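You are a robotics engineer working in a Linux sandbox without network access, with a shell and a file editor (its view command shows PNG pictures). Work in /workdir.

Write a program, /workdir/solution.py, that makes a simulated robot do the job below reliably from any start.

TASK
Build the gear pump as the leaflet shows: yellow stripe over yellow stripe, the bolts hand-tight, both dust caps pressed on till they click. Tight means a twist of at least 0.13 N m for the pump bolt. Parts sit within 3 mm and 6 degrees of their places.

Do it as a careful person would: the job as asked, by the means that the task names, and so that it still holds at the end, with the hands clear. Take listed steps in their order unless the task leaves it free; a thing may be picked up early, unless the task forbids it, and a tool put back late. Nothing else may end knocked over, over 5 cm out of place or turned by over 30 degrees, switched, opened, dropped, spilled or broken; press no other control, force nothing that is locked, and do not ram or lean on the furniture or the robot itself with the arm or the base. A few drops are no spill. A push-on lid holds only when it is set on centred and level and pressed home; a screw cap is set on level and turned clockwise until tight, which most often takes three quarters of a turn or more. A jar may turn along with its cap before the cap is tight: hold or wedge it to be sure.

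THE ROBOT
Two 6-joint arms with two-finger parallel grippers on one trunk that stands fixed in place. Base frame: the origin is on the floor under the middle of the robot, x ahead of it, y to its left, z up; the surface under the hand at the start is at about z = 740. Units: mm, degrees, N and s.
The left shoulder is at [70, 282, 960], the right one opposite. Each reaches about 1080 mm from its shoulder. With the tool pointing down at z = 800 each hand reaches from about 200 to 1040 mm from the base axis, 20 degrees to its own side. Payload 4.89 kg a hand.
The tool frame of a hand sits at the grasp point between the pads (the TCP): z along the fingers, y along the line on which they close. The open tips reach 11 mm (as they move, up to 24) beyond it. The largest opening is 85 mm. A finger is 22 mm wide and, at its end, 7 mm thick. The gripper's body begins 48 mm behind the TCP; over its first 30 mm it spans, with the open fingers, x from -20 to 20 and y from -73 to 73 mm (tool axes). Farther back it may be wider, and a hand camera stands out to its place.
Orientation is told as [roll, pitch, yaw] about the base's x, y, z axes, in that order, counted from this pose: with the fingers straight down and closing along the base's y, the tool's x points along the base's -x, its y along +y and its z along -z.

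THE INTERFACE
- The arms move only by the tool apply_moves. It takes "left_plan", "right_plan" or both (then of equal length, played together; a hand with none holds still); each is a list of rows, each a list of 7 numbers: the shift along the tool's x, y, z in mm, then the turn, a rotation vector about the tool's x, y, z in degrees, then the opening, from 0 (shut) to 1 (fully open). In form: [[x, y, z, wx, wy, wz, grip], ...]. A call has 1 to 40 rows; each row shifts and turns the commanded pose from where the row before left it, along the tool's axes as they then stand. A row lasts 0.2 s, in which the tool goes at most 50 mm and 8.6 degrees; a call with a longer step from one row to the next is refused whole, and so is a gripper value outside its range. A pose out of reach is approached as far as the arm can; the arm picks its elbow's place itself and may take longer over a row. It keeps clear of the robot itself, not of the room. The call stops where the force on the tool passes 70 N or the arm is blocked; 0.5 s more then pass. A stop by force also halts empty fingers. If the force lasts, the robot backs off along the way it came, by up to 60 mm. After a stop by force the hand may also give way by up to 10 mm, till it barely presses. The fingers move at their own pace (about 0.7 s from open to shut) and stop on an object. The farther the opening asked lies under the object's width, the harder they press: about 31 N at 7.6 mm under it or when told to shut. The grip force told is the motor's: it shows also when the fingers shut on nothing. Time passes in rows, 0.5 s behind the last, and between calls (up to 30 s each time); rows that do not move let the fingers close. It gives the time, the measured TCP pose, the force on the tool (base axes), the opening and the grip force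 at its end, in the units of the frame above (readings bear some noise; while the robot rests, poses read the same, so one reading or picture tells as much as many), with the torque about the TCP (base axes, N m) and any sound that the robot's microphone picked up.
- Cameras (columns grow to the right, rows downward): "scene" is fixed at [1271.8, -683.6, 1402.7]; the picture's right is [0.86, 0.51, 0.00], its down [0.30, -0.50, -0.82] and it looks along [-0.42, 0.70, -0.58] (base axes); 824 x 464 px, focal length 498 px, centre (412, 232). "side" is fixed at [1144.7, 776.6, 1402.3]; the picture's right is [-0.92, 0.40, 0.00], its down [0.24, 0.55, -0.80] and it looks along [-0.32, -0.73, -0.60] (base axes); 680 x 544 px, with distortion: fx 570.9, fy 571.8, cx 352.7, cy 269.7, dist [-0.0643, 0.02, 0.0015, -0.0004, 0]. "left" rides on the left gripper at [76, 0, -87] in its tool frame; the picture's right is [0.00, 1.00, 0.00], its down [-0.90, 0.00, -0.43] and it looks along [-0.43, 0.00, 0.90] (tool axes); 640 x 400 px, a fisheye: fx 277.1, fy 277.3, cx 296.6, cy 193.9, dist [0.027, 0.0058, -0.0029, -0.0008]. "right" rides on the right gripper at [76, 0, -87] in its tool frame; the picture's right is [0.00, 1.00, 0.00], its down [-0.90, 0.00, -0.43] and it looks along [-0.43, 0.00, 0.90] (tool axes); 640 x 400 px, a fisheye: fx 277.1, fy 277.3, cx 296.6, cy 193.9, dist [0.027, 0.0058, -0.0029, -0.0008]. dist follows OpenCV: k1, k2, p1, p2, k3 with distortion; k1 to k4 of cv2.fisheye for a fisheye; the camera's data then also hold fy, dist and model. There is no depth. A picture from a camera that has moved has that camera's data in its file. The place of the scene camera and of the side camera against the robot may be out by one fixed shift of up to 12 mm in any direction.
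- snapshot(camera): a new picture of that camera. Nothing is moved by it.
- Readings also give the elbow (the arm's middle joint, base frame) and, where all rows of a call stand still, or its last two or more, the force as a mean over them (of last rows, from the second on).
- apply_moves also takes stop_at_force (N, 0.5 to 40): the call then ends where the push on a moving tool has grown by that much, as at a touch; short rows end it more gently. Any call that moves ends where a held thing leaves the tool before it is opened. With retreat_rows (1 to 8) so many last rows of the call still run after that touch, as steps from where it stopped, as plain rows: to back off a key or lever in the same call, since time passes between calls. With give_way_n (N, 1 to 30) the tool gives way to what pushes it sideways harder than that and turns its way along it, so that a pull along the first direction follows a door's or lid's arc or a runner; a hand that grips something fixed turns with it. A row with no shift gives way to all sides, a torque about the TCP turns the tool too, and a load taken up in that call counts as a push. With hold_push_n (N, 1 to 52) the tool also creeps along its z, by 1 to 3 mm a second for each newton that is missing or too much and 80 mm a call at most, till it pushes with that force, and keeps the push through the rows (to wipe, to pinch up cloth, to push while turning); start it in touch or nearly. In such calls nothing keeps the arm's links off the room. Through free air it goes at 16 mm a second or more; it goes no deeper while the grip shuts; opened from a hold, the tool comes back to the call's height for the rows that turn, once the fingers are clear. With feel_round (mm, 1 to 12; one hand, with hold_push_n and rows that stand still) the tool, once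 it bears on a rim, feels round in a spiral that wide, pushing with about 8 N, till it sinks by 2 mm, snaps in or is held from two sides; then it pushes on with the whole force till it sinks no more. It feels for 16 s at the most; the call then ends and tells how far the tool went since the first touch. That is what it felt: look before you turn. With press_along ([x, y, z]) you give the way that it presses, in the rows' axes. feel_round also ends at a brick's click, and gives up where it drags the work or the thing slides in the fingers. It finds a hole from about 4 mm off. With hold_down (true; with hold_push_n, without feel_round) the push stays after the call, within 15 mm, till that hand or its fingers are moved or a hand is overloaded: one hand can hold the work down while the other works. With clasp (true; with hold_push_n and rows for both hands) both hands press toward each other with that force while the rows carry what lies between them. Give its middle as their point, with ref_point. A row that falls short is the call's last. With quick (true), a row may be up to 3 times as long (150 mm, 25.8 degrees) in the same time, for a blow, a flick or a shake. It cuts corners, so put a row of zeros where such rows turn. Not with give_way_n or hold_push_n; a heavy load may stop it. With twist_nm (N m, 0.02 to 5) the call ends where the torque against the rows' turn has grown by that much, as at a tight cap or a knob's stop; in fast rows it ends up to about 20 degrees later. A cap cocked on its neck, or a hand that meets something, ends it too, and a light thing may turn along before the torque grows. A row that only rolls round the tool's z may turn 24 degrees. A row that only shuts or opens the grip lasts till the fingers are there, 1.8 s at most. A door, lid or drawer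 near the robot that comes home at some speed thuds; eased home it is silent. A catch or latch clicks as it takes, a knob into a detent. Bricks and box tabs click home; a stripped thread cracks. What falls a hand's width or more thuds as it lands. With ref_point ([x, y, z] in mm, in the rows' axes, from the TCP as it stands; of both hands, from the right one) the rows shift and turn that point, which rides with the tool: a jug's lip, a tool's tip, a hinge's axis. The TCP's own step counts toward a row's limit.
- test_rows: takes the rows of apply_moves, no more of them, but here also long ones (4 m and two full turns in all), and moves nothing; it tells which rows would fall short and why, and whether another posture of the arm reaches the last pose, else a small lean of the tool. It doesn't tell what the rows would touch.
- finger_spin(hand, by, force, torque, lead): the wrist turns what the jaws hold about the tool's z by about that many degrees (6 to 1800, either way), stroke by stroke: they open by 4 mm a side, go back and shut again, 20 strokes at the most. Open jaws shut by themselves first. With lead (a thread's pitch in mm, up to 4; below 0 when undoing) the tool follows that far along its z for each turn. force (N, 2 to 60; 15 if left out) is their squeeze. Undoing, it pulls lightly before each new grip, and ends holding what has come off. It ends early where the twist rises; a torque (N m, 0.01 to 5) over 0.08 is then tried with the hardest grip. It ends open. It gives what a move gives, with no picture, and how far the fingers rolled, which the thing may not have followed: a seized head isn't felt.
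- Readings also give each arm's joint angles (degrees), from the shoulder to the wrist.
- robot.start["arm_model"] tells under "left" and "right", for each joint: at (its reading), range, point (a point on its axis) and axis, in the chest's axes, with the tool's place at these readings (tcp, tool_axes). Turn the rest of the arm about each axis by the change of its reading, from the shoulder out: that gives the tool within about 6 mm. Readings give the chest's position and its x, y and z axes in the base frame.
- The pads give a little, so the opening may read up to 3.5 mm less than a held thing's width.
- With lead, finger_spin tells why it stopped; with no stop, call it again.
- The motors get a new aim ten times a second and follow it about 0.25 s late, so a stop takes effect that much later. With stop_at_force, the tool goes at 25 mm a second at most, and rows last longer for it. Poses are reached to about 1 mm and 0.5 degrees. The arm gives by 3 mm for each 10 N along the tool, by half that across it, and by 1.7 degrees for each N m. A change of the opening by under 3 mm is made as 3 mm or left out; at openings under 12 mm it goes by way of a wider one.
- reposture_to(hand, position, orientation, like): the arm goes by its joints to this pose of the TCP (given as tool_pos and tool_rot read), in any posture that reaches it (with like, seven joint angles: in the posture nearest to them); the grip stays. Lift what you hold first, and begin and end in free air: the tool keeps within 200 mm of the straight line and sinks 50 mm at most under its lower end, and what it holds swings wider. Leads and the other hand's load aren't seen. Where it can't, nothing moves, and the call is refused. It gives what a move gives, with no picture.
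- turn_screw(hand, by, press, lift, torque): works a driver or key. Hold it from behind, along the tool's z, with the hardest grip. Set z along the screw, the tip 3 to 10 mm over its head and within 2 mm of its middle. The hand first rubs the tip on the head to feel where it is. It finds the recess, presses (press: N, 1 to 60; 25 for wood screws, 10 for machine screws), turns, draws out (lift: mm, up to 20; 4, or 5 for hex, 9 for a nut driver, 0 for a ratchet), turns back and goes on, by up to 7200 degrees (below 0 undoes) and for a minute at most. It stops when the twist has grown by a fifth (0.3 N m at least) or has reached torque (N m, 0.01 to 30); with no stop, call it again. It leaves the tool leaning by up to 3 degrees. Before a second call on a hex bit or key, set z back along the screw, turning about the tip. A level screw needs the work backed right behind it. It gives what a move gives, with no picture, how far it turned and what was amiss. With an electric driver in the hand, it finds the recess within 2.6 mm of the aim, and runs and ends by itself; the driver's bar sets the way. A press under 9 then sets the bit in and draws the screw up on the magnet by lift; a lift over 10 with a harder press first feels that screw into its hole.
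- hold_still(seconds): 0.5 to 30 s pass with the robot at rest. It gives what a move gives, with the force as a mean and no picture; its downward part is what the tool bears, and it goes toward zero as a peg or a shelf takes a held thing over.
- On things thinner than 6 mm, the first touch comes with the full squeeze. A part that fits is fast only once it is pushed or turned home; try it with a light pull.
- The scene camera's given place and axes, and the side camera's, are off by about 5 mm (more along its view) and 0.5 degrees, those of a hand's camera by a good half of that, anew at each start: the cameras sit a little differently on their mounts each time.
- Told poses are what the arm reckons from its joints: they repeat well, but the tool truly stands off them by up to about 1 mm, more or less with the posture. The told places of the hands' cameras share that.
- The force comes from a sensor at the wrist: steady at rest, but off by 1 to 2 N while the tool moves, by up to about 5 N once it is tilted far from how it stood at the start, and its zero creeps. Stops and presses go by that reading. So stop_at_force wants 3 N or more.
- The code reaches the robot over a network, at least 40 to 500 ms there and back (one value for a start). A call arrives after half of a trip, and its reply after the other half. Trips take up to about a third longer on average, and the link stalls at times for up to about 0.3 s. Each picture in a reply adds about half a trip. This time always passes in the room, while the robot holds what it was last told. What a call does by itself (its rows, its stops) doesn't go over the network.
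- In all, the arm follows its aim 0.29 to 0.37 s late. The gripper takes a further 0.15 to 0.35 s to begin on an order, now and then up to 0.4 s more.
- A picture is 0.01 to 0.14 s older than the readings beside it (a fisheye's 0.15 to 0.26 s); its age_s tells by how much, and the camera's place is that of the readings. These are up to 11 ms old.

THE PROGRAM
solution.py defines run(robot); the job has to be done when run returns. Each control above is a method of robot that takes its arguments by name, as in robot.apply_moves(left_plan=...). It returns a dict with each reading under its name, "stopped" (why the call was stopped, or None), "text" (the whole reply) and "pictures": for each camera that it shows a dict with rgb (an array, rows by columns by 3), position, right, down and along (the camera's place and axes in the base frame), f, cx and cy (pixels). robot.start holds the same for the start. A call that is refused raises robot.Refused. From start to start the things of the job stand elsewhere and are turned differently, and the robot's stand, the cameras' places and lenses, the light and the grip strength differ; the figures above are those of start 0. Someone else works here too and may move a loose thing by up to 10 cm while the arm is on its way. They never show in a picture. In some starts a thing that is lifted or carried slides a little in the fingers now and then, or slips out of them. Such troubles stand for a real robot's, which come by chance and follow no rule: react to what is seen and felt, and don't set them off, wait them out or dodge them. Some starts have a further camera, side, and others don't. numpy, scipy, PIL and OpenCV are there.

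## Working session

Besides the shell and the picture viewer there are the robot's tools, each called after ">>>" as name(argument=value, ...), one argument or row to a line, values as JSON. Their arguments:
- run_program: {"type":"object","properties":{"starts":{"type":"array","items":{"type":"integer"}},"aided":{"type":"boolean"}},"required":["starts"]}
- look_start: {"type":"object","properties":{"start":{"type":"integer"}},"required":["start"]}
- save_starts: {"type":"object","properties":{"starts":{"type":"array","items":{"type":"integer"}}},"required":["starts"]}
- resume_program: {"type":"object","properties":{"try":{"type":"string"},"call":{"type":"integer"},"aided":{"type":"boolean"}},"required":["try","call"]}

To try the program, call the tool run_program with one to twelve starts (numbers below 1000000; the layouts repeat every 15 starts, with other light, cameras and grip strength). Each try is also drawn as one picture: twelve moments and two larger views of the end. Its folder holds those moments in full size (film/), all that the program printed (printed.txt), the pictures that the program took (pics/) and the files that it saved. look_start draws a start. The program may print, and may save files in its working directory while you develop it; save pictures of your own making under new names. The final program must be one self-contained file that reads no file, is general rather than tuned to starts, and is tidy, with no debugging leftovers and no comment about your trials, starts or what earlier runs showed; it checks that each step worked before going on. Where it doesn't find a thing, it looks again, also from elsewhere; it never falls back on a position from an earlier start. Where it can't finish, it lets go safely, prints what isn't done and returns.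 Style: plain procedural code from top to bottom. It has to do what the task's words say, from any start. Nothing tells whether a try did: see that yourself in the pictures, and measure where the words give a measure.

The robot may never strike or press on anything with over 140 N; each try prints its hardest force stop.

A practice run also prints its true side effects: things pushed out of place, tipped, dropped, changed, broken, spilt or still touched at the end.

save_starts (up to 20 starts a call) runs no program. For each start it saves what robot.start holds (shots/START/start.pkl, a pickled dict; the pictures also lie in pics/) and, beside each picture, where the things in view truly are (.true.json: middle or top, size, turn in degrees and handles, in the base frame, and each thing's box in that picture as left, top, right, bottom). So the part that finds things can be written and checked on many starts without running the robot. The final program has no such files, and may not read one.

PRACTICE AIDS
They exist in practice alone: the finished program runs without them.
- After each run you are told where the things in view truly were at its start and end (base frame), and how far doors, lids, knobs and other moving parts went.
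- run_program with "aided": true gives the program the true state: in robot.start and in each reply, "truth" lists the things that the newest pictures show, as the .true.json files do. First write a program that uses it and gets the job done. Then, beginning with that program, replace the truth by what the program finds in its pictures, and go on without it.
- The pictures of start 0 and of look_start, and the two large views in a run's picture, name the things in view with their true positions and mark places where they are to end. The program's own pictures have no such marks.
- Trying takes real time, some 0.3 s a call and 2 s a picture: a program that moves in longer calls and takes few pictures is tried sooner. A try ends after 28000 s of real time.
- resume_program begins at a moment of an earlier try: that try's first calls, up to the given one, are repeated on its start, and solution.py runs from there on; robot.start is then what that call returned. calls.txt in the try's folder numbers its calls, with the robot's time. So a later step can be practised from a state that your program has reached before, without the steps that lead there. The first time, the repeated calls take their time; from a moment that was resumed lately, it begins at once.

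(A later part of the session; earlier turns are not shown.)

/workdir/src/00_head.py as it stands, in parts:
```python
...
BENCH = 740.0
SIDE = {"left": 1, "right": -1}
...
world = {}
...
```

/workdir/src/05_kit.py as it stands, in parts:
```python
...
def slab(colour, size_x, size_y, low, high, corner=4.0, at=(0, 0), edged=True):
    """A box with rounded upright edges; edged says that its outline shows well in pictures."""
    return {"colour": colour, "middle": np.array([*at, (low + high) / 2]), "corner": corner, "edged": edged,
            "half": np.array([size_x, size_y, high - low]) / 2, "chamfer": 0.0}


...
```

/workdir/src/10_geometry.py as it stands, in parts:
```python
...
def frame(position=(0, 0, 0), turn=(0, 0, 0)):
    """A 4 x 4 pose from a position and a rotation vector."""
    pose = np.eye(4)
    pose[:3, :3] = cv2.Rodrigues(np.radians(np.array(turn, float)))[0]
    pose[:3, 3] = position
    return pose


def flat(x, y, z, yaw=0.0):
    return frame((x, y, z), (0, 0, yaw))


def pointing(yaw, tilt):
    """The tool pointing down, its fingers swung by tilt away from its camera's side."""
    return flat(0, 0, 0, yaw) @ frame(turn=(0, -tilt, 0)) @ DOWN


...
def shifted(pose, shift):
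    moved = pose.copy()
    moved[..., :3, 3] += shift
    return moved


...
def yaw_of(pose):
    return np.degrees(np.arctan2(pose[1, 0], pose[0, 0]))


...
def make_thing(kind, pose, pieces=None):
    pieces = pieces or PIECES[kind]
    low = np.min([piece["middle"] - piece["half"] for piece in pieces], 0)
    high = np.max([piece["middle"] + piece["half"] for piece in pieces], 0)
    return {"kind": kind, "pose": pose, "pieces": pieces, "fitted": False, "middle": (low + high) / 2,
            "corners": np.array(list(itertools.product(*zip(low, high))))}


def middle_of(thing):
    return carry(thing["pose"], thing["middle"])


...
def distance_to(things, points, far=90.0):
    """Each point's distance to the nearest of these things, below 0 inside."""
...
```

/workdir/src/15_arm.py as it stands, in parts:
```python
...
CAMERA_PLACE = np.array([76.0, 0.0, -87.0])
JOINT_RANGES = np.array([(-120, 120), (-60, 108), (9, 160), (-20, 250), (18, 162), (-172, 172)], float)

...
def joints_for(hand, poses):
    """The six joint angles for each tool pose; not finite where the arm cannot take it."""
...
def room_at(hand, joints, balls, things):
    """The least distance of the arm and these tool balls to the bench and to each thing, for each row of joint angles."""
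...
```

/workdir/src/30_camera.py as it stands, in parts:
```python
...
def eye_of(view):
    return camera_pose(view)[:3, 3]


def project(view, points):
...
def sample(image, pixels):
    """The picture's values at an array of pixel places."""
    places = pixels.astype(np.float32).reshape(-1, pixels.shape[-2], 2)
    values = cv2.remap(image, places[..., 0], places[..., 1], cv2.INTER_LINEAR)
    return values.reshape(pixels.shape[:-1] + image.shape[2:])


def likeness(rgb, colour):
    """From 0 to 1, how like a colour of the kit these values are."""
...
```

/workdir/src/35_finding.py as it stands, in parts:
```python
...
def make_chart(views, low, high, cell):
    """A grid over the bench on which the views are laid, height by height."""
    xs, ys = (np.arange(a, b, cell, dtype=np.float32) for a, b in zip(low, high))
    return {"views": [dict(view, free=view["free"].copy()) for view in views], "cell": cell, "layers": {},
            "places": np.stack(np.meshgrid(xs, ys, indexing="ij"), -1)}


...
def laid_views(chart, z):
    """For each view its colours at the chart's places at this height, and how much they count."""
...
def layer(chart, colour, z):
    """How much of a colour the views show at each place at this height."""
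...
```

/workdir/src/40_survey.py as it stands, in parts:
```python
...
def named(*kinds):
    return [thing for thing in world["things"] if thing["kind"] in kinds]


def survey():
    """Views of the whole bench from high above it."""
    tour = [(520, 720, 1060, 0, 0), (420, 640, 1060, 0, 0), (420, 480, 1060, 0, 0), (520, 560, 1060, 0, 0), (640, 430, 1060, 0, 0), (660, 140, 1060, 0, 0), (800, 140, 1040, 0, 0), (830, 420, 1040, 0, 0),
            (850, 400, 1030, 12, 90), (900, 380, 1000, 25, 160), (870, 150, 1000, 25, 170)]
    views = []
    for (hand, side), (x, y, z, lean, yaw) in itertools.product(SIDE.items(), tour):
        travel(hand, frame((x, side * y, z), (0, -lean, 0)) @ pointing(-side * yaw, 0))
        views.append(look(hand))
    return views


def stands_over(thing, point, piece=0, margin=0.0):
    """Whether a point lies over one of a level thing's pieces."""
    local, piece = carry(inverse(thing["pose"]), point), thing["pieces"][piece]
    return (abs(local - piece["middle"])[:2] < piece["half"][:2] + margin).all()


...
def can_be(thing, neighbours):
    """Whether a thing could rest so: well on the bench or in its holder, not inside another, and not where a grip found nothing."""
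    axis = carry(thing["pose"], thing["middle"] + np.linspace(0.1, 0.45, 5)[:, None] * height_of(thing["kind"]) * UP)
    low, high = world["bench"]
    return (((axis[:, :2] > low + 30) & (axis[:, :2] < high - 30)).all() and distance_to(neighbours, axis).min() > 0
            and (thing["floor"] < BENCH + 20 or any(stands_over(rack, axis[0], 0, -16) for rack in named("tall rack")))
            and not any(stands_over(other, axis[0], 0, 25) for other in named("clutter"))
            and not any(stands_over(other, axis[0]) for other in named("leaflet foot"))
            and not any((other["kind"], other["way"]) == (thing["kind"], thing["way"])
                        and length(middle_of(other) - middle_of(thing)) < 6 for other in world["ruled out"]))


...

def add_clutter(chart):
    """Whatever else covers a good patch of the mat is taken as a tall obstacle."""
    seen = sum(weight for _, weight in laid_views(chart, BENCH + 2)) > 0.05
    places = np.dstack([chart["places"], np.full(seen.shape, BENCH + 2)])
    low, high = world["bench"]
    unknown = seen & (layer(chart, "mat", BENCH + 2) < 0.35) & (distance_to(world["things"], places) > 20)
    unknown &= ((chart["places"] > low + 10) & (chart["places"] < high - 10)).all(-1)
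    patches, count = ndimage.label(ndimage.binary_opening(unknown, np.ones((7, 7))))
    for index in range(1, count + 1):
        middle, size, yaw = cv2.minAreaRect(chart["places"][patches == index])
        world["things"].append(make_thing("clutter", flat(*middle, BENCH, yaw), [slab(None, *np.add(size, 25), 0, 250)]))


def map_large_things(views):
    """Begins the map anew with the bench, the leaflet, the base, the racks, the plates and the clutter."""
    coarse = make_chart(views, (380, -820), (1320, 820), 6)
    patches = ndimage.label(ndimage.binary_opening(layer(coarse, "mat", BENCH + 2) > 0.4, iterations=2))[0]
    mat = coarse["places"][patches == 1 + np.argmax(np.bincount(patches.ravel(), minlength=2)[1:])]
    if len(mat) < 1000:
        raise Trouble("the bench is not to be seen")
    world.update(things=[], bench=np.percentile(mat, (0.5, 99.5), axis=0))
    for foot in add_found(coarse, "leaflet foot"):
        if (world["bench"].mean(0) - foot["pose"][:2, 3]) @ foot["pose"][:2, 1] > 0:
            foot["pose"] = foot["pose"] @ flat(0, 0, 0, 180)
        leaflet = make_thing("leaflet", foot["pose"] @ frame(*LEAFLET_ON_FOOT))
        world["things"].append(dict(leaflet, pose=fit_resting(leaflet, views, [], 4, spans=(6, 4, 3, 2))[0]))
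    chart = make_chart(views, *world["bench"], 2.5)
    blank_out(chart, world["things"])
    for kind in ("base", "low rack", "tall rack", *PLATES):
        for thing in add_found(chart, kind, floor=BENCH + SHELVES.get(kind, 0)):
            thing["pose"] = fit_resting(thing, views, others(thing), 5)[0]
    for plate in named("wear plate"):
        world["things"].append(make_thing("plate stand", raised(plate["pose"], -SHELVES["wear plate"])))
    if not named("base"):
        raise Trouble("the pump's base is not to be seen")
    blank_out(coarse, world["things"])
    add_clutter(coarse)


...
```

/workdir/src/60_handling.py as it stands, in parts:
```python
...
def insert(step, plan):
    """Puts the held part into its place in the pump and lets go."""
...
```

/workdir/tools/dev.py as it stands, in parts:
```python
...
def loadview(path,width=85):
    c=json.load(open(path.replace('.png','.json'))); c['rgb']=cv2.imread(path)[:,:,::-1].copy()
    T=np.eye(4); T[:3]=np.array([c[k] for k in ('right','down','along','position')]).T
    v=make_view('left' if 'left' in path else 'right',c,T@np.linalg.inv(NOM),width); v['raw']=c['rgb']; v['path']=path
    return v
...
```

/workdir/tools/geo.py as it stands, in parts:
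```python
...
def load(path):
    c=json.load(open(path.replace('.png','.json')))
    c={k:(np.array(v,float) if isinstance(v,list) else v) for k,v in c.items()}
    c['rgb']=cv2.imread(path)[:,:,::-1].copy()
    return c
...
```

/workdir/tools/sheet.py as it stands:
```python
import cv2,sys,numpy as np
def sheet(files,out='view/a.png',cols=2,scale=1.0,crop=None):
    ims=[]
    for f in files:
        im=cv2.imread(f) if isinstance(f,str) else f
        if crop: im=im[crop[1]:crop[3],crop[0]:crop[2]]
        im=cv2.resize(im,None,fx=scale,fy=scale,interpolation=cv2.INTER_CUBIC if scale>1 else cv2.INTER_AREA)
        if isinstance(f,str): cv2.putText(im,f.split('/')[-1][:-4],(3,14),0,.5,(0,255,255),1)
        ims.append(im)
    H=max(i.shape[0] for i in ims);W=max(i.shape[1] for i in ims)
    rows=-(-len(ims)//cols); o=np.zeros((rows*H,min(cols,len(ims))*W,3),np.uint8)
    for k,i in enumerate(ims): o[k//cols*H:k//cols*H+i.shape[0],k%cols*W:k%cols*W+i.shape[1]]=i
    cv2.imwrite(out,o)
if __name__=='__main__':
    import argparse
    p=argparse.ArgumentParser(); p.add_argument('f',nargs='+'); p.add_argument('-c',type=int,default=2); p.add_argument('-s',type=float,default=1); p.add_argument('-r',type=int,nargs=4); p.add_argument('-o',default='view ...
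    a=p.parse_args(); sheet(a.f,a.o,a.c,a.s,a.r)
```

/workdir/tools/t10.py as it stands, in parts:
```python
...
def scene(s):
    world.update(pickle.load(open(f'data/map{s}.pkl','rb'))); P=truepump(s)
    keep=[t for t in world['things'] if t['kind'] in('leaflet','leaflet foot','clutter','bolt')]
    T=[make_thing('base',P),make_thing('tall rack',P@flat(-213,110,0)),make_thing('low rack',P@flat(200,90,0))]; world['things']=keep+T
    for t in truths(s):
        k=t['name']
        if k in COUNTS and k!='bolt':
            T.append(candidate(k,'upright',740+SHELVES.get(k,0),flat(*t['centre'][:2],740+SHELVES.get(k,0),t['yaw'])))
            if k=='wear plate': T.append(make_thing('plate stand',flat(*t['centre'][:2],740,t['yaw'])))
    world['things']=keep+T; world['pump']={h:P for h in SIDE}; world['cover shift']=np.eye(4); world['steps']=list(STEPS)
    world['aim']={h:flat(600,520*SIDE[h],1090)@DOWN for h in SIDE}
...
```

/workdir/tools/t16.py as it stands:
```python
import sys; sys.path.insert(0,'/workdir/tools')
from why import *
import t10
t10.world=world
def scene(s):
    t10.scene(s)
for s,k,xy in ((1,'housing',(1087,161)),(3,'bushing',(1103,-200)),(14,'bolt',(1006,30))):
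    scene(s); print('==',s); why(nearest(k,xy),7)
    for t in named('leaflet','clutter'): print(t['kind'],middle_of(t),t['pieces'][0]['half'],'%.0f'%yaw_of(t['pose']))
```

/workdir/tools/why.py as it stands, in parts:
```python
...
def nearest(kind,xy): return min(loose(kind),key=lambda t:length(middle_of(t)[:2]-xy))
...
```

```bash
cd /workdir
cat > tools/t19.py <<'E'
from dev import *
def runviews(run):
    return [loadview(f) for f in sorted(glob.glob(f'runs/{run}/pics/*_[lr]*.png')) if '/000_' not in f]
if __name__=='__main__':
  for run in ('024_start7','024_start8'):
    world.update(pickle.load(open(f'runs/{run}/wmap.pkl','rb'))[0])
    vs=runviews(run)[:22]
    for t in named('clutter'): print(middle_of(t),t['pieces'][0]['half'],yaw_of(t['pose']))
    for sel in ([11,12,13,14]+list(range(15,22)),[12]+list(range(15,22)),list(range(15,22))):
        ch=make_chart([vs[i] for i in sel],(440,-780),(600,-540),2)
        zs=np.arange(742,1000,4)
        occ=np.array([ndimage.binary_opening(layer(ch,'no mat',z)>0.6,iterations=2) for z in zs])
        top=740+4*np.cumprod(occ,0).sum(0)
        top2=740+4*(len(zs)-np.argmax(occ[::-1],0))*occ.any(0)
        print(run,sel[:4]); print('     ',ch['places'][0,30:100:4,1])
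        for i in range(12,52,6): print(ch['places'][i,0,0],top[i,30:100:4])
E
python tools/t19.py
```

```text
[ 521. -658.  865.] [ 66.5  75.5 125. ] 90.0
[503. 455. 865.] [105.5  57.5 125. ] 90.0
024_start7 [11, 12, 13, 14]
      [-720. -712. -704. -696. -688. -680. -672. -664. -656. -648. -640. -632. -624. -616. -608. -600. -592. -584.]
464.0 [740 740 740 756 772 796 784 820 856 836 812 772 740 740 740 740 740 740]
476.0 [ 740  740  740  936  992 1000 1000 1000  740  740  740  740  740  740  740  740  740  740]
488.0 [740 740 784 968 984 988 992 992 980 968 964 956 940 924 904 888 740 740]
500.0 [740 740 740 964 972 980 980 976 960 956 948 944 936 920 904 888 740 740]
512.0 [740 740 740 956 964 968 968 960 944 940 936 928 924 916 900 884 740 740]
524.0 [740 740 740 740 928 932 944 936 928 924 920 912 908 904 896 740 740 740]
536.0 [740 740 740 740 740 740 740 740 740 740 740 740 740 740 740 740 740 740]
024_start7 [12, 15, 16, 17]
      [-720. -712. -704. -696. -688. -680. -672. -664. -656. -648. -640. -632. -624. -616. -608. -600. -592. -584.]
464.0 [ 740  740  740  792  968 1000 1000 1000 1000 1000  996  988  740  740  740  740  740  740]
476.0 [ 740  740  748  936  992 1000 1000 1000  996  984  980  976  972  964  740  740  740  740]
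488.0 [740 740 784 968 984 988 992 992 980 968 964 960 956 948 932 896 740 740]
500.0 [740 740 908 964 972 980 980 976 960 956 948 944 940 936 924 888 740 740]
512.0 [740 740 944 956 964 968 968 960 944 940 936 928 924 920 912 884 740 740]
524.0 [740 740 740 740 952 956 952 948 928 924 920 912 908 904 896 740 740 740]
536.0 [740 740 740 740 740 740 740 740 740 740 740 740 740 740 740 740 740 740]
024_start7 [15, 16, 17, 18]
      [-720. -712. -704. -696. -688. -680. -672. -664. -656. -648. -640. -632. -624. -616. -608. -600. -592. -584.]
464.0 [1000 1000 1000 1000 1000 1000 1000 1000 1000 1000 1000 1000  740  740  740  740  740  740]
476.0 [1000 1000 1000 1000 1000 1000 1000 1000 1000 1000 1000 1000 1000 1000  740  740  740  740]
488.0 [1000 1000 1000 1000 1000 1000 1000 1000 1000 1000 1000 1000 1000 1000 1000 1000  740  740]
500.0 [1000 1000 1000 1000 1000 1000 1000 1000 1000 1000 1000 1000 1000 1000 1000 1000  740  740]
512.0 [1000 1000 1000 1000 1000 1000 1000 1000 1000 1000 1000 1000 1000 1000 1000 1000  740  740]
524.0 [ 740  740  740  740 1000 1000 1000 1000 1000 1000 1000 1000 1000 1000 1000  740  740  740]
536.0 [740 740 740 740 740 740 740 740 740 740 740 740 740 740 740 740 740 740]
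[ 521. -658.  865.] [ 66.5  75.5 125. ] 90.0
[500. 452. 865.] [108.5  54.5 125. ] 90.0
024_start8 [11, 12, 13, 14]
      [-720. -712. -704. -696. -688. -680. -672. -664. -656. -648. -640. -632. -624. -616. -608. -600. -592. -584.]
464.0 [ 740  740  756  768  796  824  864 1000  904  876  836  792  740  740  740  740  740  740]
476.0 [ 740  740  748  936  992 1000 1000 1000  996  984  740  956  788  752  740  740  740  740]
488.0 [740 740 908 972 984 988 992 988 976 968 964 956 936 920 904 888 740 740]
500.0 [740 740 752 964 972 976 976 976 956 952 948 944 936 916 900 884 740 740]
512.0 [740 740 740 956 964 964 964 960 944 936 932 928 924 916 900 740 740 740]
524.0 [740 740 740 740 744 932 940 932 928 924 916 912 908 904 896 740 740 740]
536.0 [740 740 740 740 740 740 740 740 740 740 740 740 740 740 740 740 740 740]
024_start8 [12, 15, 16, 17]
      [-720. -712. -704. -696. -688. -680. -672. -664. -656. -648. -640. -632. -624. -616. -608. -600. -592. -584.]
464.0 [ 740  740  776  784  968 1000 1000 1000 1000 1000  992  988  740  740  740  740  740  740]
476.0 [ 740  740  752  936  992 1000 1000 1000  996  984  976  972  968  960  740  740  740  740]
488.0 [740 740 908 972 984 988 992 988 976 968 964 956 952 948 928 892 740 740]
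500.0 [740 760 916 964 972 976 976 976 956 952 948 944 936 932 920 884 740 740]
512.0 [740 740 948 956 964 964 964 960 944 936 932 928 924 916 908 740 740 740]
524.0 [740 740 740 740 744 952 952 944 928 924 916 912 908 904 896 740 740 740]
536.0 [740 740 740 740 740 740 740 740 740 740 740 740 740 740 740 740 740 740]
024_start8 [15, 16, 17, 18]
      [-720. -712. -704. -696. -688. -680. -672. -664. -656. -648. -640. -632. -624. -616. -608. -600. -592. -584.]
464.0 [1000 1000 1000 1000 1000 1000 1000 1000 1000 1000 1000 1000  740  740  740  740  740  740]
476.0 [1000 1000 1000 1000 1000 1000 1000 1000 1000 1000 1000 1000 1000 1000 1000  740  740  740]
488.0 [1000 1000 1000 1000 1000 1000 1000 1000 1000 1000 1000 1000 1000 1000 1000 1000  740  740]
500.0 [1000 1000 1000 1000 1000 1000 1000 1000 1000 1000 1000 1000 1000 1000 1000 1000  740  740]
512.0 [1000  740 1000 1000 1000 1000 1000 1000 1000 1000 1000 1000 1000 1000 1000  740  740  740]
524.0 [ 740  740  740  740  744 1000 1000 1000 1000 1000 1000 1000 1000 1000 1000  740  740  740]
536.0 [740 740 740 740 740 740 740 740 740 740 740 740 740 740 740 740 740 740]
```

```bash
cd /workdir; cat > tools/t18.py <<'E'
from t19 import *
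world.update(pickle.load(open(f'runs/024_start7/wmap.pkl','rb'))[0]); print(world['bench'])
vs=runviews('024_start7')
for i in (11,12,13,14,15):
    v=vs[i]; out=[]
    for z in (742,780,800,820):
        xs=np.arange(380,500,1.); P=np.c_[xs,0*xs-560,0*xs+z]
        L=likeness(sample(v['rgb'],project(v,P)),'wood')>0.3; M=likeness(sample(v['rgb'],project(v,P)),'mat')>0.3
        out.append((z,xs[L].min() if L.any() else 0,xs[L].max() if L.any() else 0,xs[M].min() if M.any() else 0))
    print(eye_of(v).round(),[tuple(int(a) for a in o) for o in out])
E
python tools/t18.py
```

```text
[[ 446. -784.]
 [1238.  590.]]
[ 445. -719. 1144.] [(742, 392, 419, 431), (780, 397, 421, 432), (800, 400, 423, 433), (820, 402, 424, 431)]
[ 345. -639. 1144.] [(742, 402, 434, 437), (780, 396, 425, 428), (800, 394, 421, 391), (820, 391, 416, 419)]
[ 345. -480. 1144.] [(742, 402, 434, 437), (780, 396, 426, 429), (800, 393, 421, 424), (820, 391, 417, 420)]
[ 445. -559. 1144.] [(742, 393, 419, 428), (780, 398, 422, 429), (800, 400, 423, 430), (820, 403, 424, 431)]
[ 565. -429. 1144.] [(742, 0, 0, 456), (780, 0, 0, 464), (800, 0, 0, 469), (820, 0, 0, 473)]
```

```bash
cd /workdir; python - <<'E'
p='src/15_arm.py'; s=open(p).read()
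s=s.replace('''JOINT_RANGES = np.array([(-120, 120),''','''# The first joint is kept from swinging outward, since the room beside the robot is not mapped.
JOINT_RANGES = np.array([(-26, 120),''')
open(p,'w').write(s)
p='src/40_survey.py'; s=open(p).read()
s=s.replace('''(520, 720, 1060, 0, 0), (420, 640, 1060, 0, 0), (420, 480, 1060, 0, 0), (520, 560, 1060, 0, 0), (640, 430, 1060, 0, 0), (660, 140, 1060, 0, 0), (800, 140, 1040, 0, 0), (830, 420, 1040, 0, 0),
            (850''','''(560, 500, 1060, 0, 0), (420, 435, 1060, 0, 0), (660, 140, 1060, 0, 0), (800, 140, 1040, 0, 0), (830, 420, 1040, 0, 0),
            (850''')
old=s[s.index("def add_clutter(chart):"):s.index("def map_large_things")]
new='''def carve(views, places):
    """Steps of boxes, the lowest first, that enclose what stands on these places: it ends where a view shows the mat behind."""
    chart, pieces = make_chart(views, places.min(0) - 10, places.max(0) + 10, 2), []
    low, high = np.full(2, np.inf), np.full(2, -np.inf)
    for z in range(250, 0, -6):
        solid = chart["places"][ndimage.binary_opening(layer(chart, "no mat", BENCH + z) > 0.6, iterations=2)]
        if ((solid < low) | (solid > high)).any():
            low, high = np.minimum(low, solid.min(0) - 3), np.maximum(high, solid.max(0) + 3)
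            pieces.insert(0, slab(None, *(high - low), 0, z + 6, 1, (low + high) / 2))
    return pieces


def add_clutter(chart, views):
    """Whatever else covers a good patch of the mat is an obstacle."""
    seen = sum(weight for _, weight in laid_views(chart, BENCH + 2)) > 0.05
    places = np.dstack([chart["places"], np.full(seen.shape, BENCH + 2)])
    low, high = world["bench"]
    unknown = seen & (layer(chart, "mat", BENCH + 2) < 0.35) & (distance_to(world["things"], places) > 20)
    unknown &= ((chart["places"] > low + 10) & (chart["places"] < high - 10)).all(-1)
    patches, count = ndimage.label(ndimage.binary_opening(unknown, np.ones((7, 7))))
    for index in range(1, count + 1):
        pieces = carve(views, chart["places"][patches == index])
        world["things"] += [make_thing("clutter", flat(0, 0, BENCH), pieces)] if pieces else []


'''
s=s.replace(old,new).replace("    add_clutter(coarse)\n","    add_clutter(coarse, views)\n").replace("stands_over(other, axis[0], 0, 25)","stands_over(other, axis[0], 0, 30)")
open(p,'w').write(s)
E
cat > tools/t18.py <<'E'
from t19 import *
for run in ('024_start7','024_start8','024_start5'):
    world.update(pickle.load(open(f'runs/{run}/wmap.pkl','rb'))[0])
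    vs=runviews(run)[:22]
    vs=[vs[i] for i in [2,3,5,6,7,8,9,10,11,12,16,17,18,19,20,21]]
    t0=time.time(); map_large_things(vs); print(run,time.time()-t0)
    for t in named('clutter'):
        print(len(t['pieces']),' '.join('%d:[%d %d %d %d]'%(740+2*p['half'][2],*(p['middle']-p['half'])[:2],*(p['middle']+p['half'])[:2]) for p in t['pieces']))
    if run=='024_start7': pickle.dump(named('clutter'),open('data/clutter7.pkl','wb'))
E
python tools/t18.py
```

```text
024_start7 7.49199652671814
1 996:[445 -713 607 -569]
1 996:[445 355 559 559]
024_start8 6.9162468910217285
1 996:[445 -713 607 -569]
1 996:[445 355 559 557]
024_start5 6.510327577590942
1 996:[1153 -563 1249 -353]
```

```bash
cd /workdir; python - <<'E'
p='src/40_survey.py'; s=open(p).read()
old=s[s.index("    chart, pieces = make_chart(views, places.min(0) - 10"):s.index("def add_clutter")]
new='''    chart, pieces = make_chart(views, places.min(0) - 10, places.max(0) + 10, 2), []
    layers = [ndimage.binary_opening(layer(chart, "no mat", BENCH + z) > 0.6, iterations=2) for z in range(6, 250, 6)]
    tops = 6 * np.cumprod(layers, 0).sum(0)
    low, high = np.full(2, np.inf), np.full(2, -np.inf)
    for z in range(tops.max(), 0, -6):
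        solid = chart["places"][tops >= z]
        if ((solid < low) | (solid > high)).any():
            low, high = np.minimum(low, solid.min(0) - 3), np.maximum(high, solid.max(0) + 3)
            pieces.insert(0, slab(None, *(high - low), 0, z + 6, 1, (low + high) / 2))
    return pieces


'''
s=s.replace(old,new)
open(p,'w').write(s)
E
python tools/t18.py
```

```text
024_start7 7.261371612548828
16 776:[445 -709 539 -589] 854:[445 -705 539 -589] 878:[445 -705 539 -593] 896:[445 -705 537 -597] 908:[445 -705 535 -603] 914:[445 -705 535 -607] 926:[445 -705 535 -611] 932:[445 -705 533 -615] 944:[447 -705 529 -621] 950:[447 -705 525 -623] 962:[447 -703 521 -629] 968:[461 -701 519 -633] 974:[461 -699 513 -635] 980:[461 -697 507 -639] 986:[461 -695 501 -645] 992:[461 -693 495 -651]
18 752:[445 361 543 555] 818:[445 361 541 551] 836:[445 361 541 547] 854:[445 361 541 543] 878:[445 361 539 539] 896:[445 361 539 535] 920:[445 361 539 531] 932:[445 361 535 527] 938:[445 365 533 527] 944:[445 369 531 523] 950:[445 375 525 507] 956:[445 381 521 483] 962:[457 385 517 449] 968:[459 391 509 445] 974:[459 397 505 445] 980:[461 401 499 445] 986:[461 407 493 445] 992:[461 413 489 443]
024_start8 6.642683029174805
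16 758:[445 -713 561 -589] 788:[445 -711 537 -591] 866:[445 -707 537 -591] 890:[445 -707 537 -595] 902:[445 -707 535 -601] 908:[445 -707 535 -605] 920:[445 -705 533 -609] 932:[445 -705 531 -615] 938:[445 -705 529 -619] 950:[445 -705 525 -623] 962:[447 -703 521 -629] 968:[447 -701 517 -631] 974:[447 -699 511 -635] 980:[449 -697 507 -637] 986:[449 -695 501 -641] 992:[451 -693 495 -643]
18 752:[445 359 543 551] 830:[445 359 539 549] 848:[445 359 539 545] 866:[445 361 539 541] 884:[445 361 539 537] 908:[445 361 539 533] 920:[445 361 539 529] 932:[445 361 535 527] 938:[445 365 533 525] 944:[445 369 531 525] 950:[445 375 525 511] 956:[445 379 521 489] 962:[459 385 517 447] 968:[459 391 511 447] 974:[461 397 505 445] 980:[461 401 499 445] 986:[461 407 493 445] 992:[461 413 489 445]
024_start5 6.358746767044067
1 992:[1155 -563 1249 -363]
```

```bash
cd /workdir; python - <<'E'
p='tools/t10.py'; s=open(p).read()
s=s.replace('''    T=[make_thing('base',P)''','''    if P[0,3]==860: keep=[t for t in keep if t['kind']!='clutter']+[dict(t,pose=shifted(t['pose'],(0,P[1,3]+100,0))) for t in pickle.load(open('data/clutter7.pkl','rb'))]
    T=[make_thing('base',P)''')
open(p,'w').write(s)
E
python tools/t16.py | cut -c1-200; (python tools/t10.py 0 1 2 3 4 5 6 7 > /tmp/a.txt &  python tools/t10.py 8 9 10 11 12 13 14 > /tmp/b.txt; wait; cat /tmp/a.txt /tmp/b.txt)
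```

```text
== 1
housing [1087.  161.  751.] axis [0. 0. 1.] 24
  -11.6 left clutter 0 z [ 0.65 -0.34 -0.68] x [-0.6   0.32 -0.73] w 22.3 cost 3.5 [ -0.  90.  12. 146.  70. -20.]
  -11.6 left clutter 0 z [ 0.65 -0.34 -0.68] x [ 0.6  -0.32  0.73] w 22.3 cost 3.5 [ -0.  90.  12. 146.  70. 160.]
  -11.6 left clutter 0 z [ 0.65 -0.34 -0.68] x [ 0.6  -0.32  0.73] w 22.3 cost 3.5 [ -0.  90.  12. 146.  70. 160.]
  -11.6 left clutter 0 z [ 0.65 -0.34 -0.68] x [-0.6   0.32 -0.73] w 22.3 cost 3.5 [ -0.  90.  12. 146.  70. -20.]
  -13.5 left clutter 0 z [ 0.7  -0.37 -0.62] x [-0.54  0.29 -0.79] w 22.3 cost 3.7 [ -1.  89.  18. 155.  68. -19.]
  -13.5 left clutter 0 z [ 0.7  -0.37 -0.62] x [ 0.54 -0.29  0.79] w 22.3 cost 3.7 [ -1.  89.  18. 155.  68. 161.]
  -13.5 left clutter 0 z [ 0.7  -0.37 -0.62] x [ 0.54 -0.29  0.79] w 22.3 cost 3.7 [ -1.  89.  18. 155.  68. 161.]
leaflet [551.47 -20.58 877.  ] [210.  152.5   1.5] 90
clutter [ 492. -549.  866.] [47. 60. 18.] 0
clutter [494. 558. 866.] [49. 97.  6.] 0
== 3
bushing [1103. -200.  750.] axis [0. 0. 1.] 12
  -5.7 right clutter 0 z [ 0.79 -0.06 -0.62] x [-0.61  0.05 -0.79] w 20 cost 0.7 [  7.  91.  16. 158.  99.   7.]
  -5.7 right clutter 0 z [ 0.79 -0.06 -0.62] x [-0.61  0.05 -0.79] w 20 cost 2.2 [  7.  91.  16. 158.  99.   7.]
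  -14.5 right clutter 0 z [ 0.69  0.04 -0.72] x [-0.72 -0.04 -0.69] w 20 cost 0.5 [  5.  90.  13. 146.  91.   1.]
  -14.5 right clutter 0 z [ 0.69  0.04 -0.72] x [-0.72 -0.04 -0.69] w 20 cost 2.0 [  5.  90.  13. 146.  91.   1.]
  -24.4 right bench 0 z [ 0.86  0.05 -0.5 ] x [-0.5  -0.03 -0.87] w 20 cost 0.9 [  5.  90.  24. 174.  92.   1.]
  -24.4 right bench 0 z [ 0.86  0.05 -0.5 ] x [-0.5  -0.03 -0.87] w 20 cost 2.4 [  5.  90.  24. 174.  92.   1.]
  -31.7 right clutter 0 z [ 0.66  0.21 -0.72] x [0.68 0.22 0.69] w 20 cost 0.5 [  2.  88.  16. 147.  79. 168.]
leaflet [543.83 120.48 877.  ] [210.  152.5   1.5] 89
clutter [ 492. -449.  866.] [47. 60. 18.] 0
clutter [494. 658. 866.] [49. 97.  6.] 0
== 14
bolt [1006.32   29.86  747.78] axis [-0.98 -0.2   0.08] 168
  -16.6 left leaflet 0 z [ 0.64 -0.04 -0.77] x [0.74 0.31 0.6 ] w 10 cost 1.7 [  17.   78.   36.  152.   99. -149.]
  -17.0 left leaflet 0 z [ 0.64 -0.04 -0.77] x [0.74 0.31 0.6 ] w 10 cost 3.2 [  17.   78.   36.  152.   99. -149.]
  -19.4 left leaflet 0 z [ 0.72  0.   -0.69] x [0.66 0.31 0.69] w 10 cost 1.8 [  18.   79.   38.  162.  103. -149.]
  -19.7 left leaflet 0 z [ 0.72  0.   -0.69] x [0.66 0.31 0.69] w 10 cost 3.3 [  18.   79.   38.  162.  103. -149.]
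  -22.2 left leaflet 0 z [ 0.53 -0.08 -0.85] x [0.82 0.3  0.49] w 10 cost 1.8 [  16.   78.   31.  141.   94. -149.]
  -22.2 left leaflet 0 z [ 0.53 -0.08 -0.85] x [-0.82 -0.3  -0.49] w 10 cost 1.8 [ 16.  78.  31. 141.  94.  31.]
  -22.6 left leaflet 0 z [ 0.53 -0.08 -0.85] x [0.82 0.3  0.49] w 10 cost 3.3 [  16.   78.   31.  141.   94. -149.]
leaflet [544.01  22.01 877.  ] [210.  152.5   1.5] 91
clutter [ 492. -549.  866.] [47. 60. 18.] 0
clutter [494. 558. 866.] [49. 97.  6.] 0
0 33s bolt l -33/9.3> l -45/1.6
1 40s EARLY bushing r -36/5.0>; housing TROUBLE no grip on the housing; bolt r -33/10.5> r -38/2.7; bolt TROUBLE no grip on the bolt
2 45s EARLY bolt l -20/6.6>; bolt r -33/8.1> r -38/2.7
3 37s EARLY housing l -42/8.3>; bushing TROUBLE no grip on the bushing; bolt l -15/4.9> l -38/2.3; bolt l -15/5.7> l -38/2.7; bolt l -13/7.8> l -45/1.6
4 30s cover r -33/5.5> r -20/1.2; bolt l -32/6.6> l -52/2.3
5 39s EARLY bolt l -46/6.7>; bolt l -0/8.5> l -52/2.2
6 38s housing r -52/7.6> r -20/1.6; bolt l -15/5.4> l -38/2.7
7 41s cover l -20/3.2> r -20/1.3; bolt r 0/5.2> r -52/2.1
8 34s housing TROUBLE no grip on the housing; bolt r 15/6.2> r -38/2.7; bolt l 30/7.1> l -45/1.9
9 40s wear plate [drive gear] r -10/2.6> r -45/3.7; bolt l -15/4.2> l -38/1.4; bolt l -15/5.5> l -52/2.5; bolt l -0/4.5> l -38/1.6
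10 42s bolt r -30/4.7> r -45/1.5; bolt r -30/6.6> l -52/2.2
11 32s housing l -30/7.0> l -20/1.6; bushing r -60/7.2; cover TROUBLE no grip on the cover
12 30s cover l -20/5.3> l -20/1.2; bolt l -30/4.7> l -38/1.6
13 47s EARLY bolt l -15/4.1>; cover r -33/5.3> l -10/1.1
14 28s cover l -28/3.6> l -20/1.3; bolt TROUBLE no grip on the bolt
```

```bash
cd /workdir; cat > tools/t20.py <<'E'
import sys; sys.path.insert(0,'/workdir/tools')
from why import *
import t10
def armroom(hand,J,things):
    return room_at(hand,np.nan_to_num(J),np.array([[0,0,-105,42.]]),things)
for s,k,xy,z in ((1,'housing',(1087,161),755),(1,'bolt',(995,43),747),(3,'bushing',(1103,-200),755),(8,'housing',(1008,-71),752),(11,'cover',(1032,42),760),(14,'bolt',(1006,30),747)):
    t10.scene(s); th=nearest(k,xy); print('==',s,k,middle_of(th),'yaw %.0f'%yaw_of(th['pose']),th['pose'][:3,2],'leaflet',middle_of(named('leaflet')[0]))
    az=np.arange(-70,71,10)
    for hand in SIDE:
        things=named('leaflet','clutter'); rows=[]
        for tilt in range(20,66,5):
            P=np.array([shifted(pointing(a,tilt),(*middle_of(th)[:2],z))@frame((0,0,-18)) for a in az]); J=joints_for(hand,P); ok=np.isfinite(J).all(1)&(J[:,2]>9)
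            R=armroom(hand,J,things); r=R.min(0); w=R.argmin(0)
            if (ok&(r>-10)).any(): rows.append('%2d '%tilt+' '.join(('%3d%s'%(a,'blcc'[b]) if o and a>-30 else '   .') for a,b,o in zip(r,w,ok)))
        if rows: print(hand[0],' ',' '.join('%4d'%a for a in az)); print('\n'.join(rows))
E
python tools/t20.py
```

```text
== 1 housing [1087.  161.  751.] yaw -118 [0. 0. 1.] leaflet [551.47 -20.58 877.  ]
l    -70  -60  -50  -40  -30  -20  -10    0   10   20   30   40   50   60   70
40    .    .    .    .  -7l -20l    .    .    .    .    .    .    .    .    .
45    .    .    .  -6c  -5l -19l    .    .    .    .    .    .    .    .    .
50    .    .    .  -9c  -1l -17l    .    . -29l    .    .    .    .    .    .
55    .    .    . -16c   1l -15l    .    . -26l    .    .    .    .    .    .
60    .    .    . -24c  -5b -12l -28l    . -16l    .    .    .    .    .    .
== 1 bolt [996.71  39.06 747.78] yaw 20 [0.94 0.34 0.08] leaflet [551.47 -20.58 877.  ]
l    -70  -60  -50  -40  -30  -20  -10    0   10   20   30   40   50   60   70
40    . -26l -19l -13l  -9l  -7l  -7l -10l -14l -14l    .    .    .    .    .
45 -23l -21l -17l -13l -11l  -9l  -8l -10l -13l -14l    .    .    .    .    .
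60  -6l -15l -25l    .    .    .    . -23l -13b -28l    .    .    .    .    .
== 3 bushing [1103. -200.  750.] yaw 123 [0. 0. 1.] leaflet [543.83 120.48 877.  ]
r    -70  -60  -50  -40  -30  -20  -10    0   10   20   30   40   50   60   70
50    .    .    .    .    .    .    .  -8c -19c    .    .    .    .    .    .
55    .    .    .    .    .    .  -8c -10c -24c    .    .    .    .    .    .
== 8 housing [1008.  -71.  751.] yaw 153 [0. 0. 1.] leaflet [543.58 -85.58 877.  ]
l    -70  -60  -50  -40  -30  -20  -10    0   10   20   30   40   50   60   70
45    .    .    .  -7l -10l  -1l    .    .    .    .    .    .    .    .    .
50    .    . -11c  -9l -12l  -5l  17l    .    .    .    .    .    .    .    .
55    .    . -15c  -7l -10l  -3l  13b    .    .    .    .    .    .    .    .
60    .    . -20c  -9b -11b -11b -10b    .    .    .    .    .    .    .    .
== 11 cover [1032.   42.  761.] yaw 93 [0. 0. 1.] leaflet [546.97   1.97 877.  ]
r    -70  -60  -50  -40  -30  -20  -10    0   10   20   30   40   50   60   70
60    .    .    .    .    .    .    .    .    .  -6l -19l -21l    .    .    .
== 14 bolt [1006.32   29.86  747.78] yaw -168 [-0.98 -0.2   0.08] leaflet [544.01  22.01 877.  ]
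```

```bash
cd /workdir; cat tools/x_probe.py; for r in 021_start0 022_start7 023_start3; do echo == $r; grep -v '  map' runs/$r/log.txt | grep -v -E 'guess|!! apply' | cut -c1-190 | tail -28; done
```

```text
def probe(hand, name, J, things, start_room=25):
    J = np.array(J, float)
    down = np.array([0, 1, 0, 1, 0, 0.])
    def room(J):
        r = room_at(hand, J[None], hand_balls(0), world["things"])[:, 0]
        return r.min(), (["bench"] + [t["kind"] for t in world["things"]])[r.argmin()]
    while room(J)[0] > start_room and J[1] < 107:
        J = J + 0.2 * down
    try:
        travel(hand, links_of(hand, J[None])[0][0])
    except Trouble as e:
        log("skip", name, J, room(J), e)
        return
    J0 = J.copy()
    for k in range(60):
        J = J + (0.22 if things else 0.14) * down
        ok = play(hand, [links_of(hand, J[None])[0][0]], stop_at_force=8)
        j = np.array(world["reply"][hand + "_joint angles"])[[0, 1, 3, 4, 5, 6]]
        leant = [k for k in world["reply"] if "leant" in k]
        if not ok or leant or room(j)[0] < -25:
            break
    P, B = links_of(hand, j[None])
    d = (distance_to(things, B[0, :, :3], 200.0) if things else B[0, :, 2] - 740)
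    log("RES", name, hand, "room %.1f %s" % room(j), "dists", d[10:19] if things else "", "wrist z %.1f" % (B[0, 30, 2] - 740), "fore %.0f link %.0f" % (j[1] + j[2], j[3] - j[1] - j[2]), j.tolist(), world["reply"]["stopped"], leant)
    play(hand, between(world["aim"][hand], links_of(hand, J0[None])[0][0], 15))


def lower(hand, name, T, target):
    try:
        travel(hand, T)
    except Trouble as e:
        log("skip", name, e)
        return
    for k in range(50):
        ok = play(hand, [raised(world["aim"][hand], -1.6)], stop_at_force=8)
        leant = [k for k in world["reply"] if "leant" in k]
        if not ok or leant:
            break
    j = np.array(world["reply"][hand + "_joint angles"])[[0, 1, 3, 4, 5, 6]]
    log("RES", name, hand, j.tolist(), "tool", tool_pose(hand)[:3, 3], world["reply"]["stopped"], leant)
    play(hand, between(world["aim"][hand], T, 15))


def build():
    saved = pickle.load(open("/workdir/data/map3.pkl", "rb"))
    world["things"] = [t for t in saved["things"] if t["kind"] != "clutter"]
    leaf = named("leaflet")
    world["grip"] = {"left": 0, "right": 0}
    park("left"), park("right")
    hand = "right"
    for dy in (-408, -420):
        travel(hand, shifted(pointing(0, 0), (502, dy, 1040)))
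        feel(hand, raised(world["aim"][hand], -150), 3, 3)
        log("bottle", "touched", tool_pose(hand)[:3, 3] - 24 * UP)
        glide(hand, shifted(pointing(0, 0), (502, dy, 1040)))
    for heading, elbow in ((0, 14), (3, 14), (5, 14), (6.5, 14), (8, 14), (-6, 14)):
        J = np.array([heading, 80, elbow, 170 + elbow, 90, 0.])
        travel(hand, links_of(hand, J[None])[0][0])
        J0 = J.copy()
        for k in range(60):
            J = J + 0.25 * np.array([0, 1, 0, 1, 0, 0.])
            ok = play(hand, [links_of(hand, J[None])[0][0]], stop_at_force=8)
            leant = [k for k in world["reply"] if "leant" in k]
            if not ok or leant or J[1] > 93:
                break
        log("RES bottle", np.array(world["reply"][hand + "_joint angles"])[[0, 1, 3, 4, 5, 6]].tolist(), world["reply"]["right_elbow"], world["reply"]["stopped"], leant)
        play(hand, between(world["aim"][hand], links_of(hand, J0[None])[0][0], 15))
    hand = "left"
    top = carry(leaf[0]["pose"], (0, 152.5, 0))
    log("leaf", top, carry(leaf[0]["pose"], [(-210, 152.5, 0), (210, 152.5, 0)]).ravel())
    for name, link, swing, ball, dx in (("cap down", 90, 90, 30, 0), ("link 55", 55, 90, 30, -15), ("link 0 w1", 0, 160, 30, 0), ("link 0 mid", 0, 160, 30, -50), ("link 0 hub", 0, 160, 30, -100)):
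        J = np.array([0, 15, 120, 135 + link, swing, 0.])
        T, B = links_of(hand, J[None])
        T = shifted(T[0], (top[0] + dx - B[0, 30, 0], 0, 1005 + 90 - B[0, 30, 2]))
        lower(hand, name, T, None)
== 021_start0
  47     66 forearm [ 33.   66.8  45.  196.8  90.    0. ] (np.float64(24.718308706736508), 'leaflet')
  49     70 forearm room 23.1 leaflet ball 22 centre dist 65.0 wrist z 239.2 tool z err -0.1 [ 33.   67.   45.  196.9  89.7  -0.1] None []
  50     72 forearm room 21.8 leaflet ball 22 centre dist 63.0 wrist z 236.6 tool z err -0.3 [ 32.9  67.2  45.  197.1  89.7   0. ] None []
  51     73 forearm room 20.2 leaflet ball 22 centre dist 62.0 wrist z 233.9 tool z err 0.2 [ 32.9  67.4  45.  197.3  89.7   0. ] None []
  52     74 forearm room 18.7 leaflet ball 22 centre dist 60.0 wrist z 231.3 tool z err -0.2 [ 32.9  67.6  45.  197.6  89.7   0. ] None []
  53     75 forearm room 17.7 leaflet ball 22 centre dist 59.0 wrist z 230.0 tool z err 0.4 [ 33.   67.7  45.  197.7  89.7   0. ] None []
  54     76 forearm room 15.2 leaflet ball 22 centre dist 57.0 wrist z 225.4 tool z err 0.0 [ 33.   68.   45.1 197.9  89.7   0. ] None []
  55     77 forearm room 13.7 leaflet ball 22 centre dist 55.0 wrist z 222.8 tool z err -0.6 [ 33.   68.2  45.1 198.2  89.7   0. ] None []
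  56     78 forearm room 13.0 leaflet ball 22 centre dist 54.0 wrist z 221.5 tool z err 0.0 [ 33.   68.3  45.1 198.4  89.7   0. ] None []
  57     80 forearm room 10.8 leaflet ball 22 centre dist 52.0 wrist z 217.5 tool z err -0.4 [ 33.   68.6  45.1 198.6  89.7   0. ] None []
  58     81 forearm room 10.1 leaflet ball 22 centre dist 52.0 wrist z 216.2 tool z err 0.5 [ 33.   68.7  45.1 198.8  89.7   0. ] None []
  59     82 forearm room 8.7 leaflet ball 22 centre dist 50.0 wrist z 213.6 tool z err -0.1 [ 33.   68.9  45.1 199.   89.7   0. ] None []
  60     83 forearm room 7.9 leaflet ball 22 centre dist 49.0 wrist z 211.5 tool z err 0.3 [ 32.9  69.1  45.  199.1  89.7   0. ] None []
  61     84 forearm room 5.9 leaflet ball 22 centre dist 47.0 wrist z 207.6 tool z err -0.2 [ 32.9  69.4  45.  199.3  89.7   0. ] None []
  62     85 forearm room 5.2 leaflet ball 22 centre dist 47.0 wrist z 206.3 tool z err 0.4 [ 32.9  69.5  45.  199.5  89.7   0. ] None []
  63     86 forearm room 3.3 leaflet ball 22 centre dist 45.0 wrist z 202.3 tool z err -0.4 [ 32.9  69.8  45.  199.7  89.7   0. ] None []
  64     87 forearm room 2.1 leaflet ball 22 centre dist 44.0 wrist z 199.7 tool z err 0.6 [ 32.9  70.   45.  199.9  89.7   0. ] None []
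  65     88 forearm room 1.2 leaflet ball 21 centre dist 43.0 wrist z 197.7 tool z err 0.0 [ 32.9  70.2  44.9 200.1  89.7   0. ] None []
  66     90 forearm room 0.1 leaflet ball 21 centre dist 42.0 wrist z 195.0 tool z err 0.6 [ 32.9  70.4  44.9 200.2  89.7   0. ] None []
  67     91 forearm room -1.6 leaflet ball 21 centre dist 40.0 wrist z 192.4 tool z err 0.3 [ 32.9  70.6  44.9 200.4  89.7   0. ] None []
  68     92 forearm room -3.3 leaflet ball 21 centre dist 38.0 wrist z 189.8 tool z err 0.3 [ 32.9  70.8  44.9 200.6  89.7   0. ] None []
  69     93 forearm room -4.1 leaflet ball 21 centre dist 37.0 wrist z 188.5 tool z err 0.7 [ 32.9  70.9  44.9 200.8  89.7   0. ] None []
  70     94 forearm room -6.6 leaflet ball 21 centre dist 35.0 wrist z 184.5 tool z err 0.4 [ 32.9  71.2  44.9 201.   89.7   0. ] None []
  71     95 forearm room -8.2 leaflet ball 21 centre dist 33.0 wrist z 181.9 tool z err 0.9 [ 32.9  71.4  44.9 201.2  89.7   0. ] None []
  72     96 forearm room -9.9 leaflet ball 21 centre dist 32.0 wrist z 179.2 tool z err 1.2 [ 32.9  71.6  44.9 201.4  89.7   0. ] None ['the left forearm leant on something, up to 8 N']
  73     98 forearm2 [ 36.   37.8  85.  197.8  90.    0. ] (np.float64(23.754928460490135), 'leaflet')
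  74    100 skip the arm was stopped on its way
  74    100 END 17 left; pics 0 cpu 1
== 022_start7
   4     16 leaf top model [ 466.89 -312.89 1009.07] touched [ 467.2 -313.1 1005. ]
   7     27 leaf top model [ 464.36 -122.91 1009.07] touched [ 465.2 -123.2 1005.2]
  11     36 RES elbow right room 23.5 leaflet dists [ 77.51  87.18 151.03 127.58 107.44  92.73  86.25 167.81 173.91] wrist z 383.6 fore 86 link 78 [-9.1, 71.5, 14.3, 163.6, 89.7, -0.1] None 
  14     40 RES elbow right room 23.3 leaflet dists [ 77.29  81.57 116.08  97.1   84.68  81.53  81.59 131.02 135.91] wrist z 378.7 fore 86 link 78 [-3.1, 72.0, 14.0, 164.0, 89.9, -0.1] None 
  19     47 RES elbow right room 21.2 leaflet dists [83.13 79.74 85.44 79.18 79.33 79.56 79.83 94.75 98.38] wrist z 373.8 fore 86 link 78 [4.0, 72.4, 13.9, 164.4, 89.8, -0.2] None ['the righ
  28     58 RES elbow right room 12.3 leaflet dists [91.83 77.69 70.27 71.71 73.59 75.87 78.52 69.57 72.42] wrist z 353.6 fore 88 link 78 [12.0, 73.8, 14.0, 165.8, 89.9, -0.2] None ['the rig
  43     74 RES elbow right room 3.2 leaflet dists [108.77  83.98  61.19  66.24  72.17  78.9   86.23  58.32  55.23] wrist z 339.3 fore 88 link 78 [20.0, 75.9, 11.8, 165.8, 89.9, 0.1] None ['
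  52     85 RES elbow right room 12.9 leaflet dists [138.56 111.25  72.03  81.58  92.06 103.18 114.76  66.37  54.88] wrist z 335.7 fore 88 link 78 [27.0, 76.2, 11.7, 165.9, 90.1, 0.1] None [
  64     99 RES elbow right room 9.9 leaflet dists [118.68  97.81  77.05  81.77  87.1   93.18  99.87  74.44  57.35] wrist z 181.7 fore 114 link 78 [20.0, 73.7, 40.0, 191.6, 89.9, -0.1] None 
  78    115 RES elbow right room -1.8 idler gear dists [94.27 84.16 79.2  80.18 81.44 82.95 84.72 79.42 63.79] wrist z 137.2 fore 122 link 78 [10.0, 72.5, 50.0, 200.6, 89.8, 0.0] None ['the 
  81    130 bottle [ 497. -688.  865.] [ 96.5  45.5 125. ] touched [ 502.7 -635.5  936.6]
  84    138 bottle [ 497. -688.  865.] [ 96.5  45.5 125. ] touched [ 502.4 -652.9  956.9]
  87    146 bottle [ 497. -688.  865.] [ 96.5  45.5 125. ] touched [ 501.8 -672.3  960. ]
  90    154 bottle [ 497. -688.  865.] [ 96.5  45.5 125. ] touched [ 502.4 -692.8  959.9]
  93    164 bottle [ 497. -688.  865.] [ 96.5  45.5 125. ] touched [ 502.6 -713.   919.6]
  95    169 END 17 left; pics 0 cpu 2
== 023_start3
   4     19 bottle touched [ 503.1 -408.3  901.2]
   7     31 bottle touched [ 502.5 -419.4  916.5]
  32     67 RES bottle [0.0, 85.9, 13.5, 189.3, 89.9, 0.0] [484.0, -413.1, 990.1] None ['the right forearm leant on something, up to 8 N']
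  73    118 RES bottle [2.9, 89.4, 14.4, 193.7, 89.6, 0.0] [484.1, -390.8, 964.9] None ['the right forearm leant on something, up to 8 N']
 124    182 RES bottle [4.9, 91.8, 14.0, 195.7, 89.5, 0.0] [483.0, -376.8, 945.7] None ['the right forearm leant on something, up to 5 N']
 179    252 RES bottle [6.5, 92.8, 14.5, 197.2, 90.0, 0.0] [480.8, -365.0, 939.2] None []
 235    322 RES bottle [8.0, 93.3, 13.6, 196.9, 89.9, 0.1] [479.0, -354.0, 935.0] None []
 246    340 RES bottle [-6.1, 81.7, 14.5, 186.3, 89.8, 0.1] [479.0, -456.9, 1021.2] None ['the right forearm leant on something, up to 10 N']
 247    342 leaf [ 467.58  121.23 1009.07] [ 465.52  -88.76 1009.07  469.65  331.22 1009.07]
 271    378 RES cap down left [0.1, 20.7, 118.3, 229.1, 90.4, 0.2] tool [ 709.2  285.8 1162.3] None ['the left forearm leant on something, up to 5 N']
 310    428 RES link 55 left [-0.2, 22.2, 121.7, 198.9, 89.6, -0.2] tool [707.3 286.  979.9] None ['the left forearm leant on something, up to 9 N']
 347    476 RES link 0 w1 left [0.1, 23.0, 118.9, 141.5, 160.1, 0.5] tool [567.8 512.3 959.9] None ['the left forearm leant on something, up to 14 N']
 384    522 RES link 0 mid left [0.2, 18.2, 126.6, 144.4, 160.1, 0.6] tool [517.8 512.1 959.9] None ['the left wrist leant on something, up to 10 N']
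 437    587 RES link 0 hub left [-1.4, 11.1, 135.4, 154.6, 151.3, -7.0] tool [471.  508.9 949.2] None []
 440    594 END 17 left; pics 0 cpu 2
```

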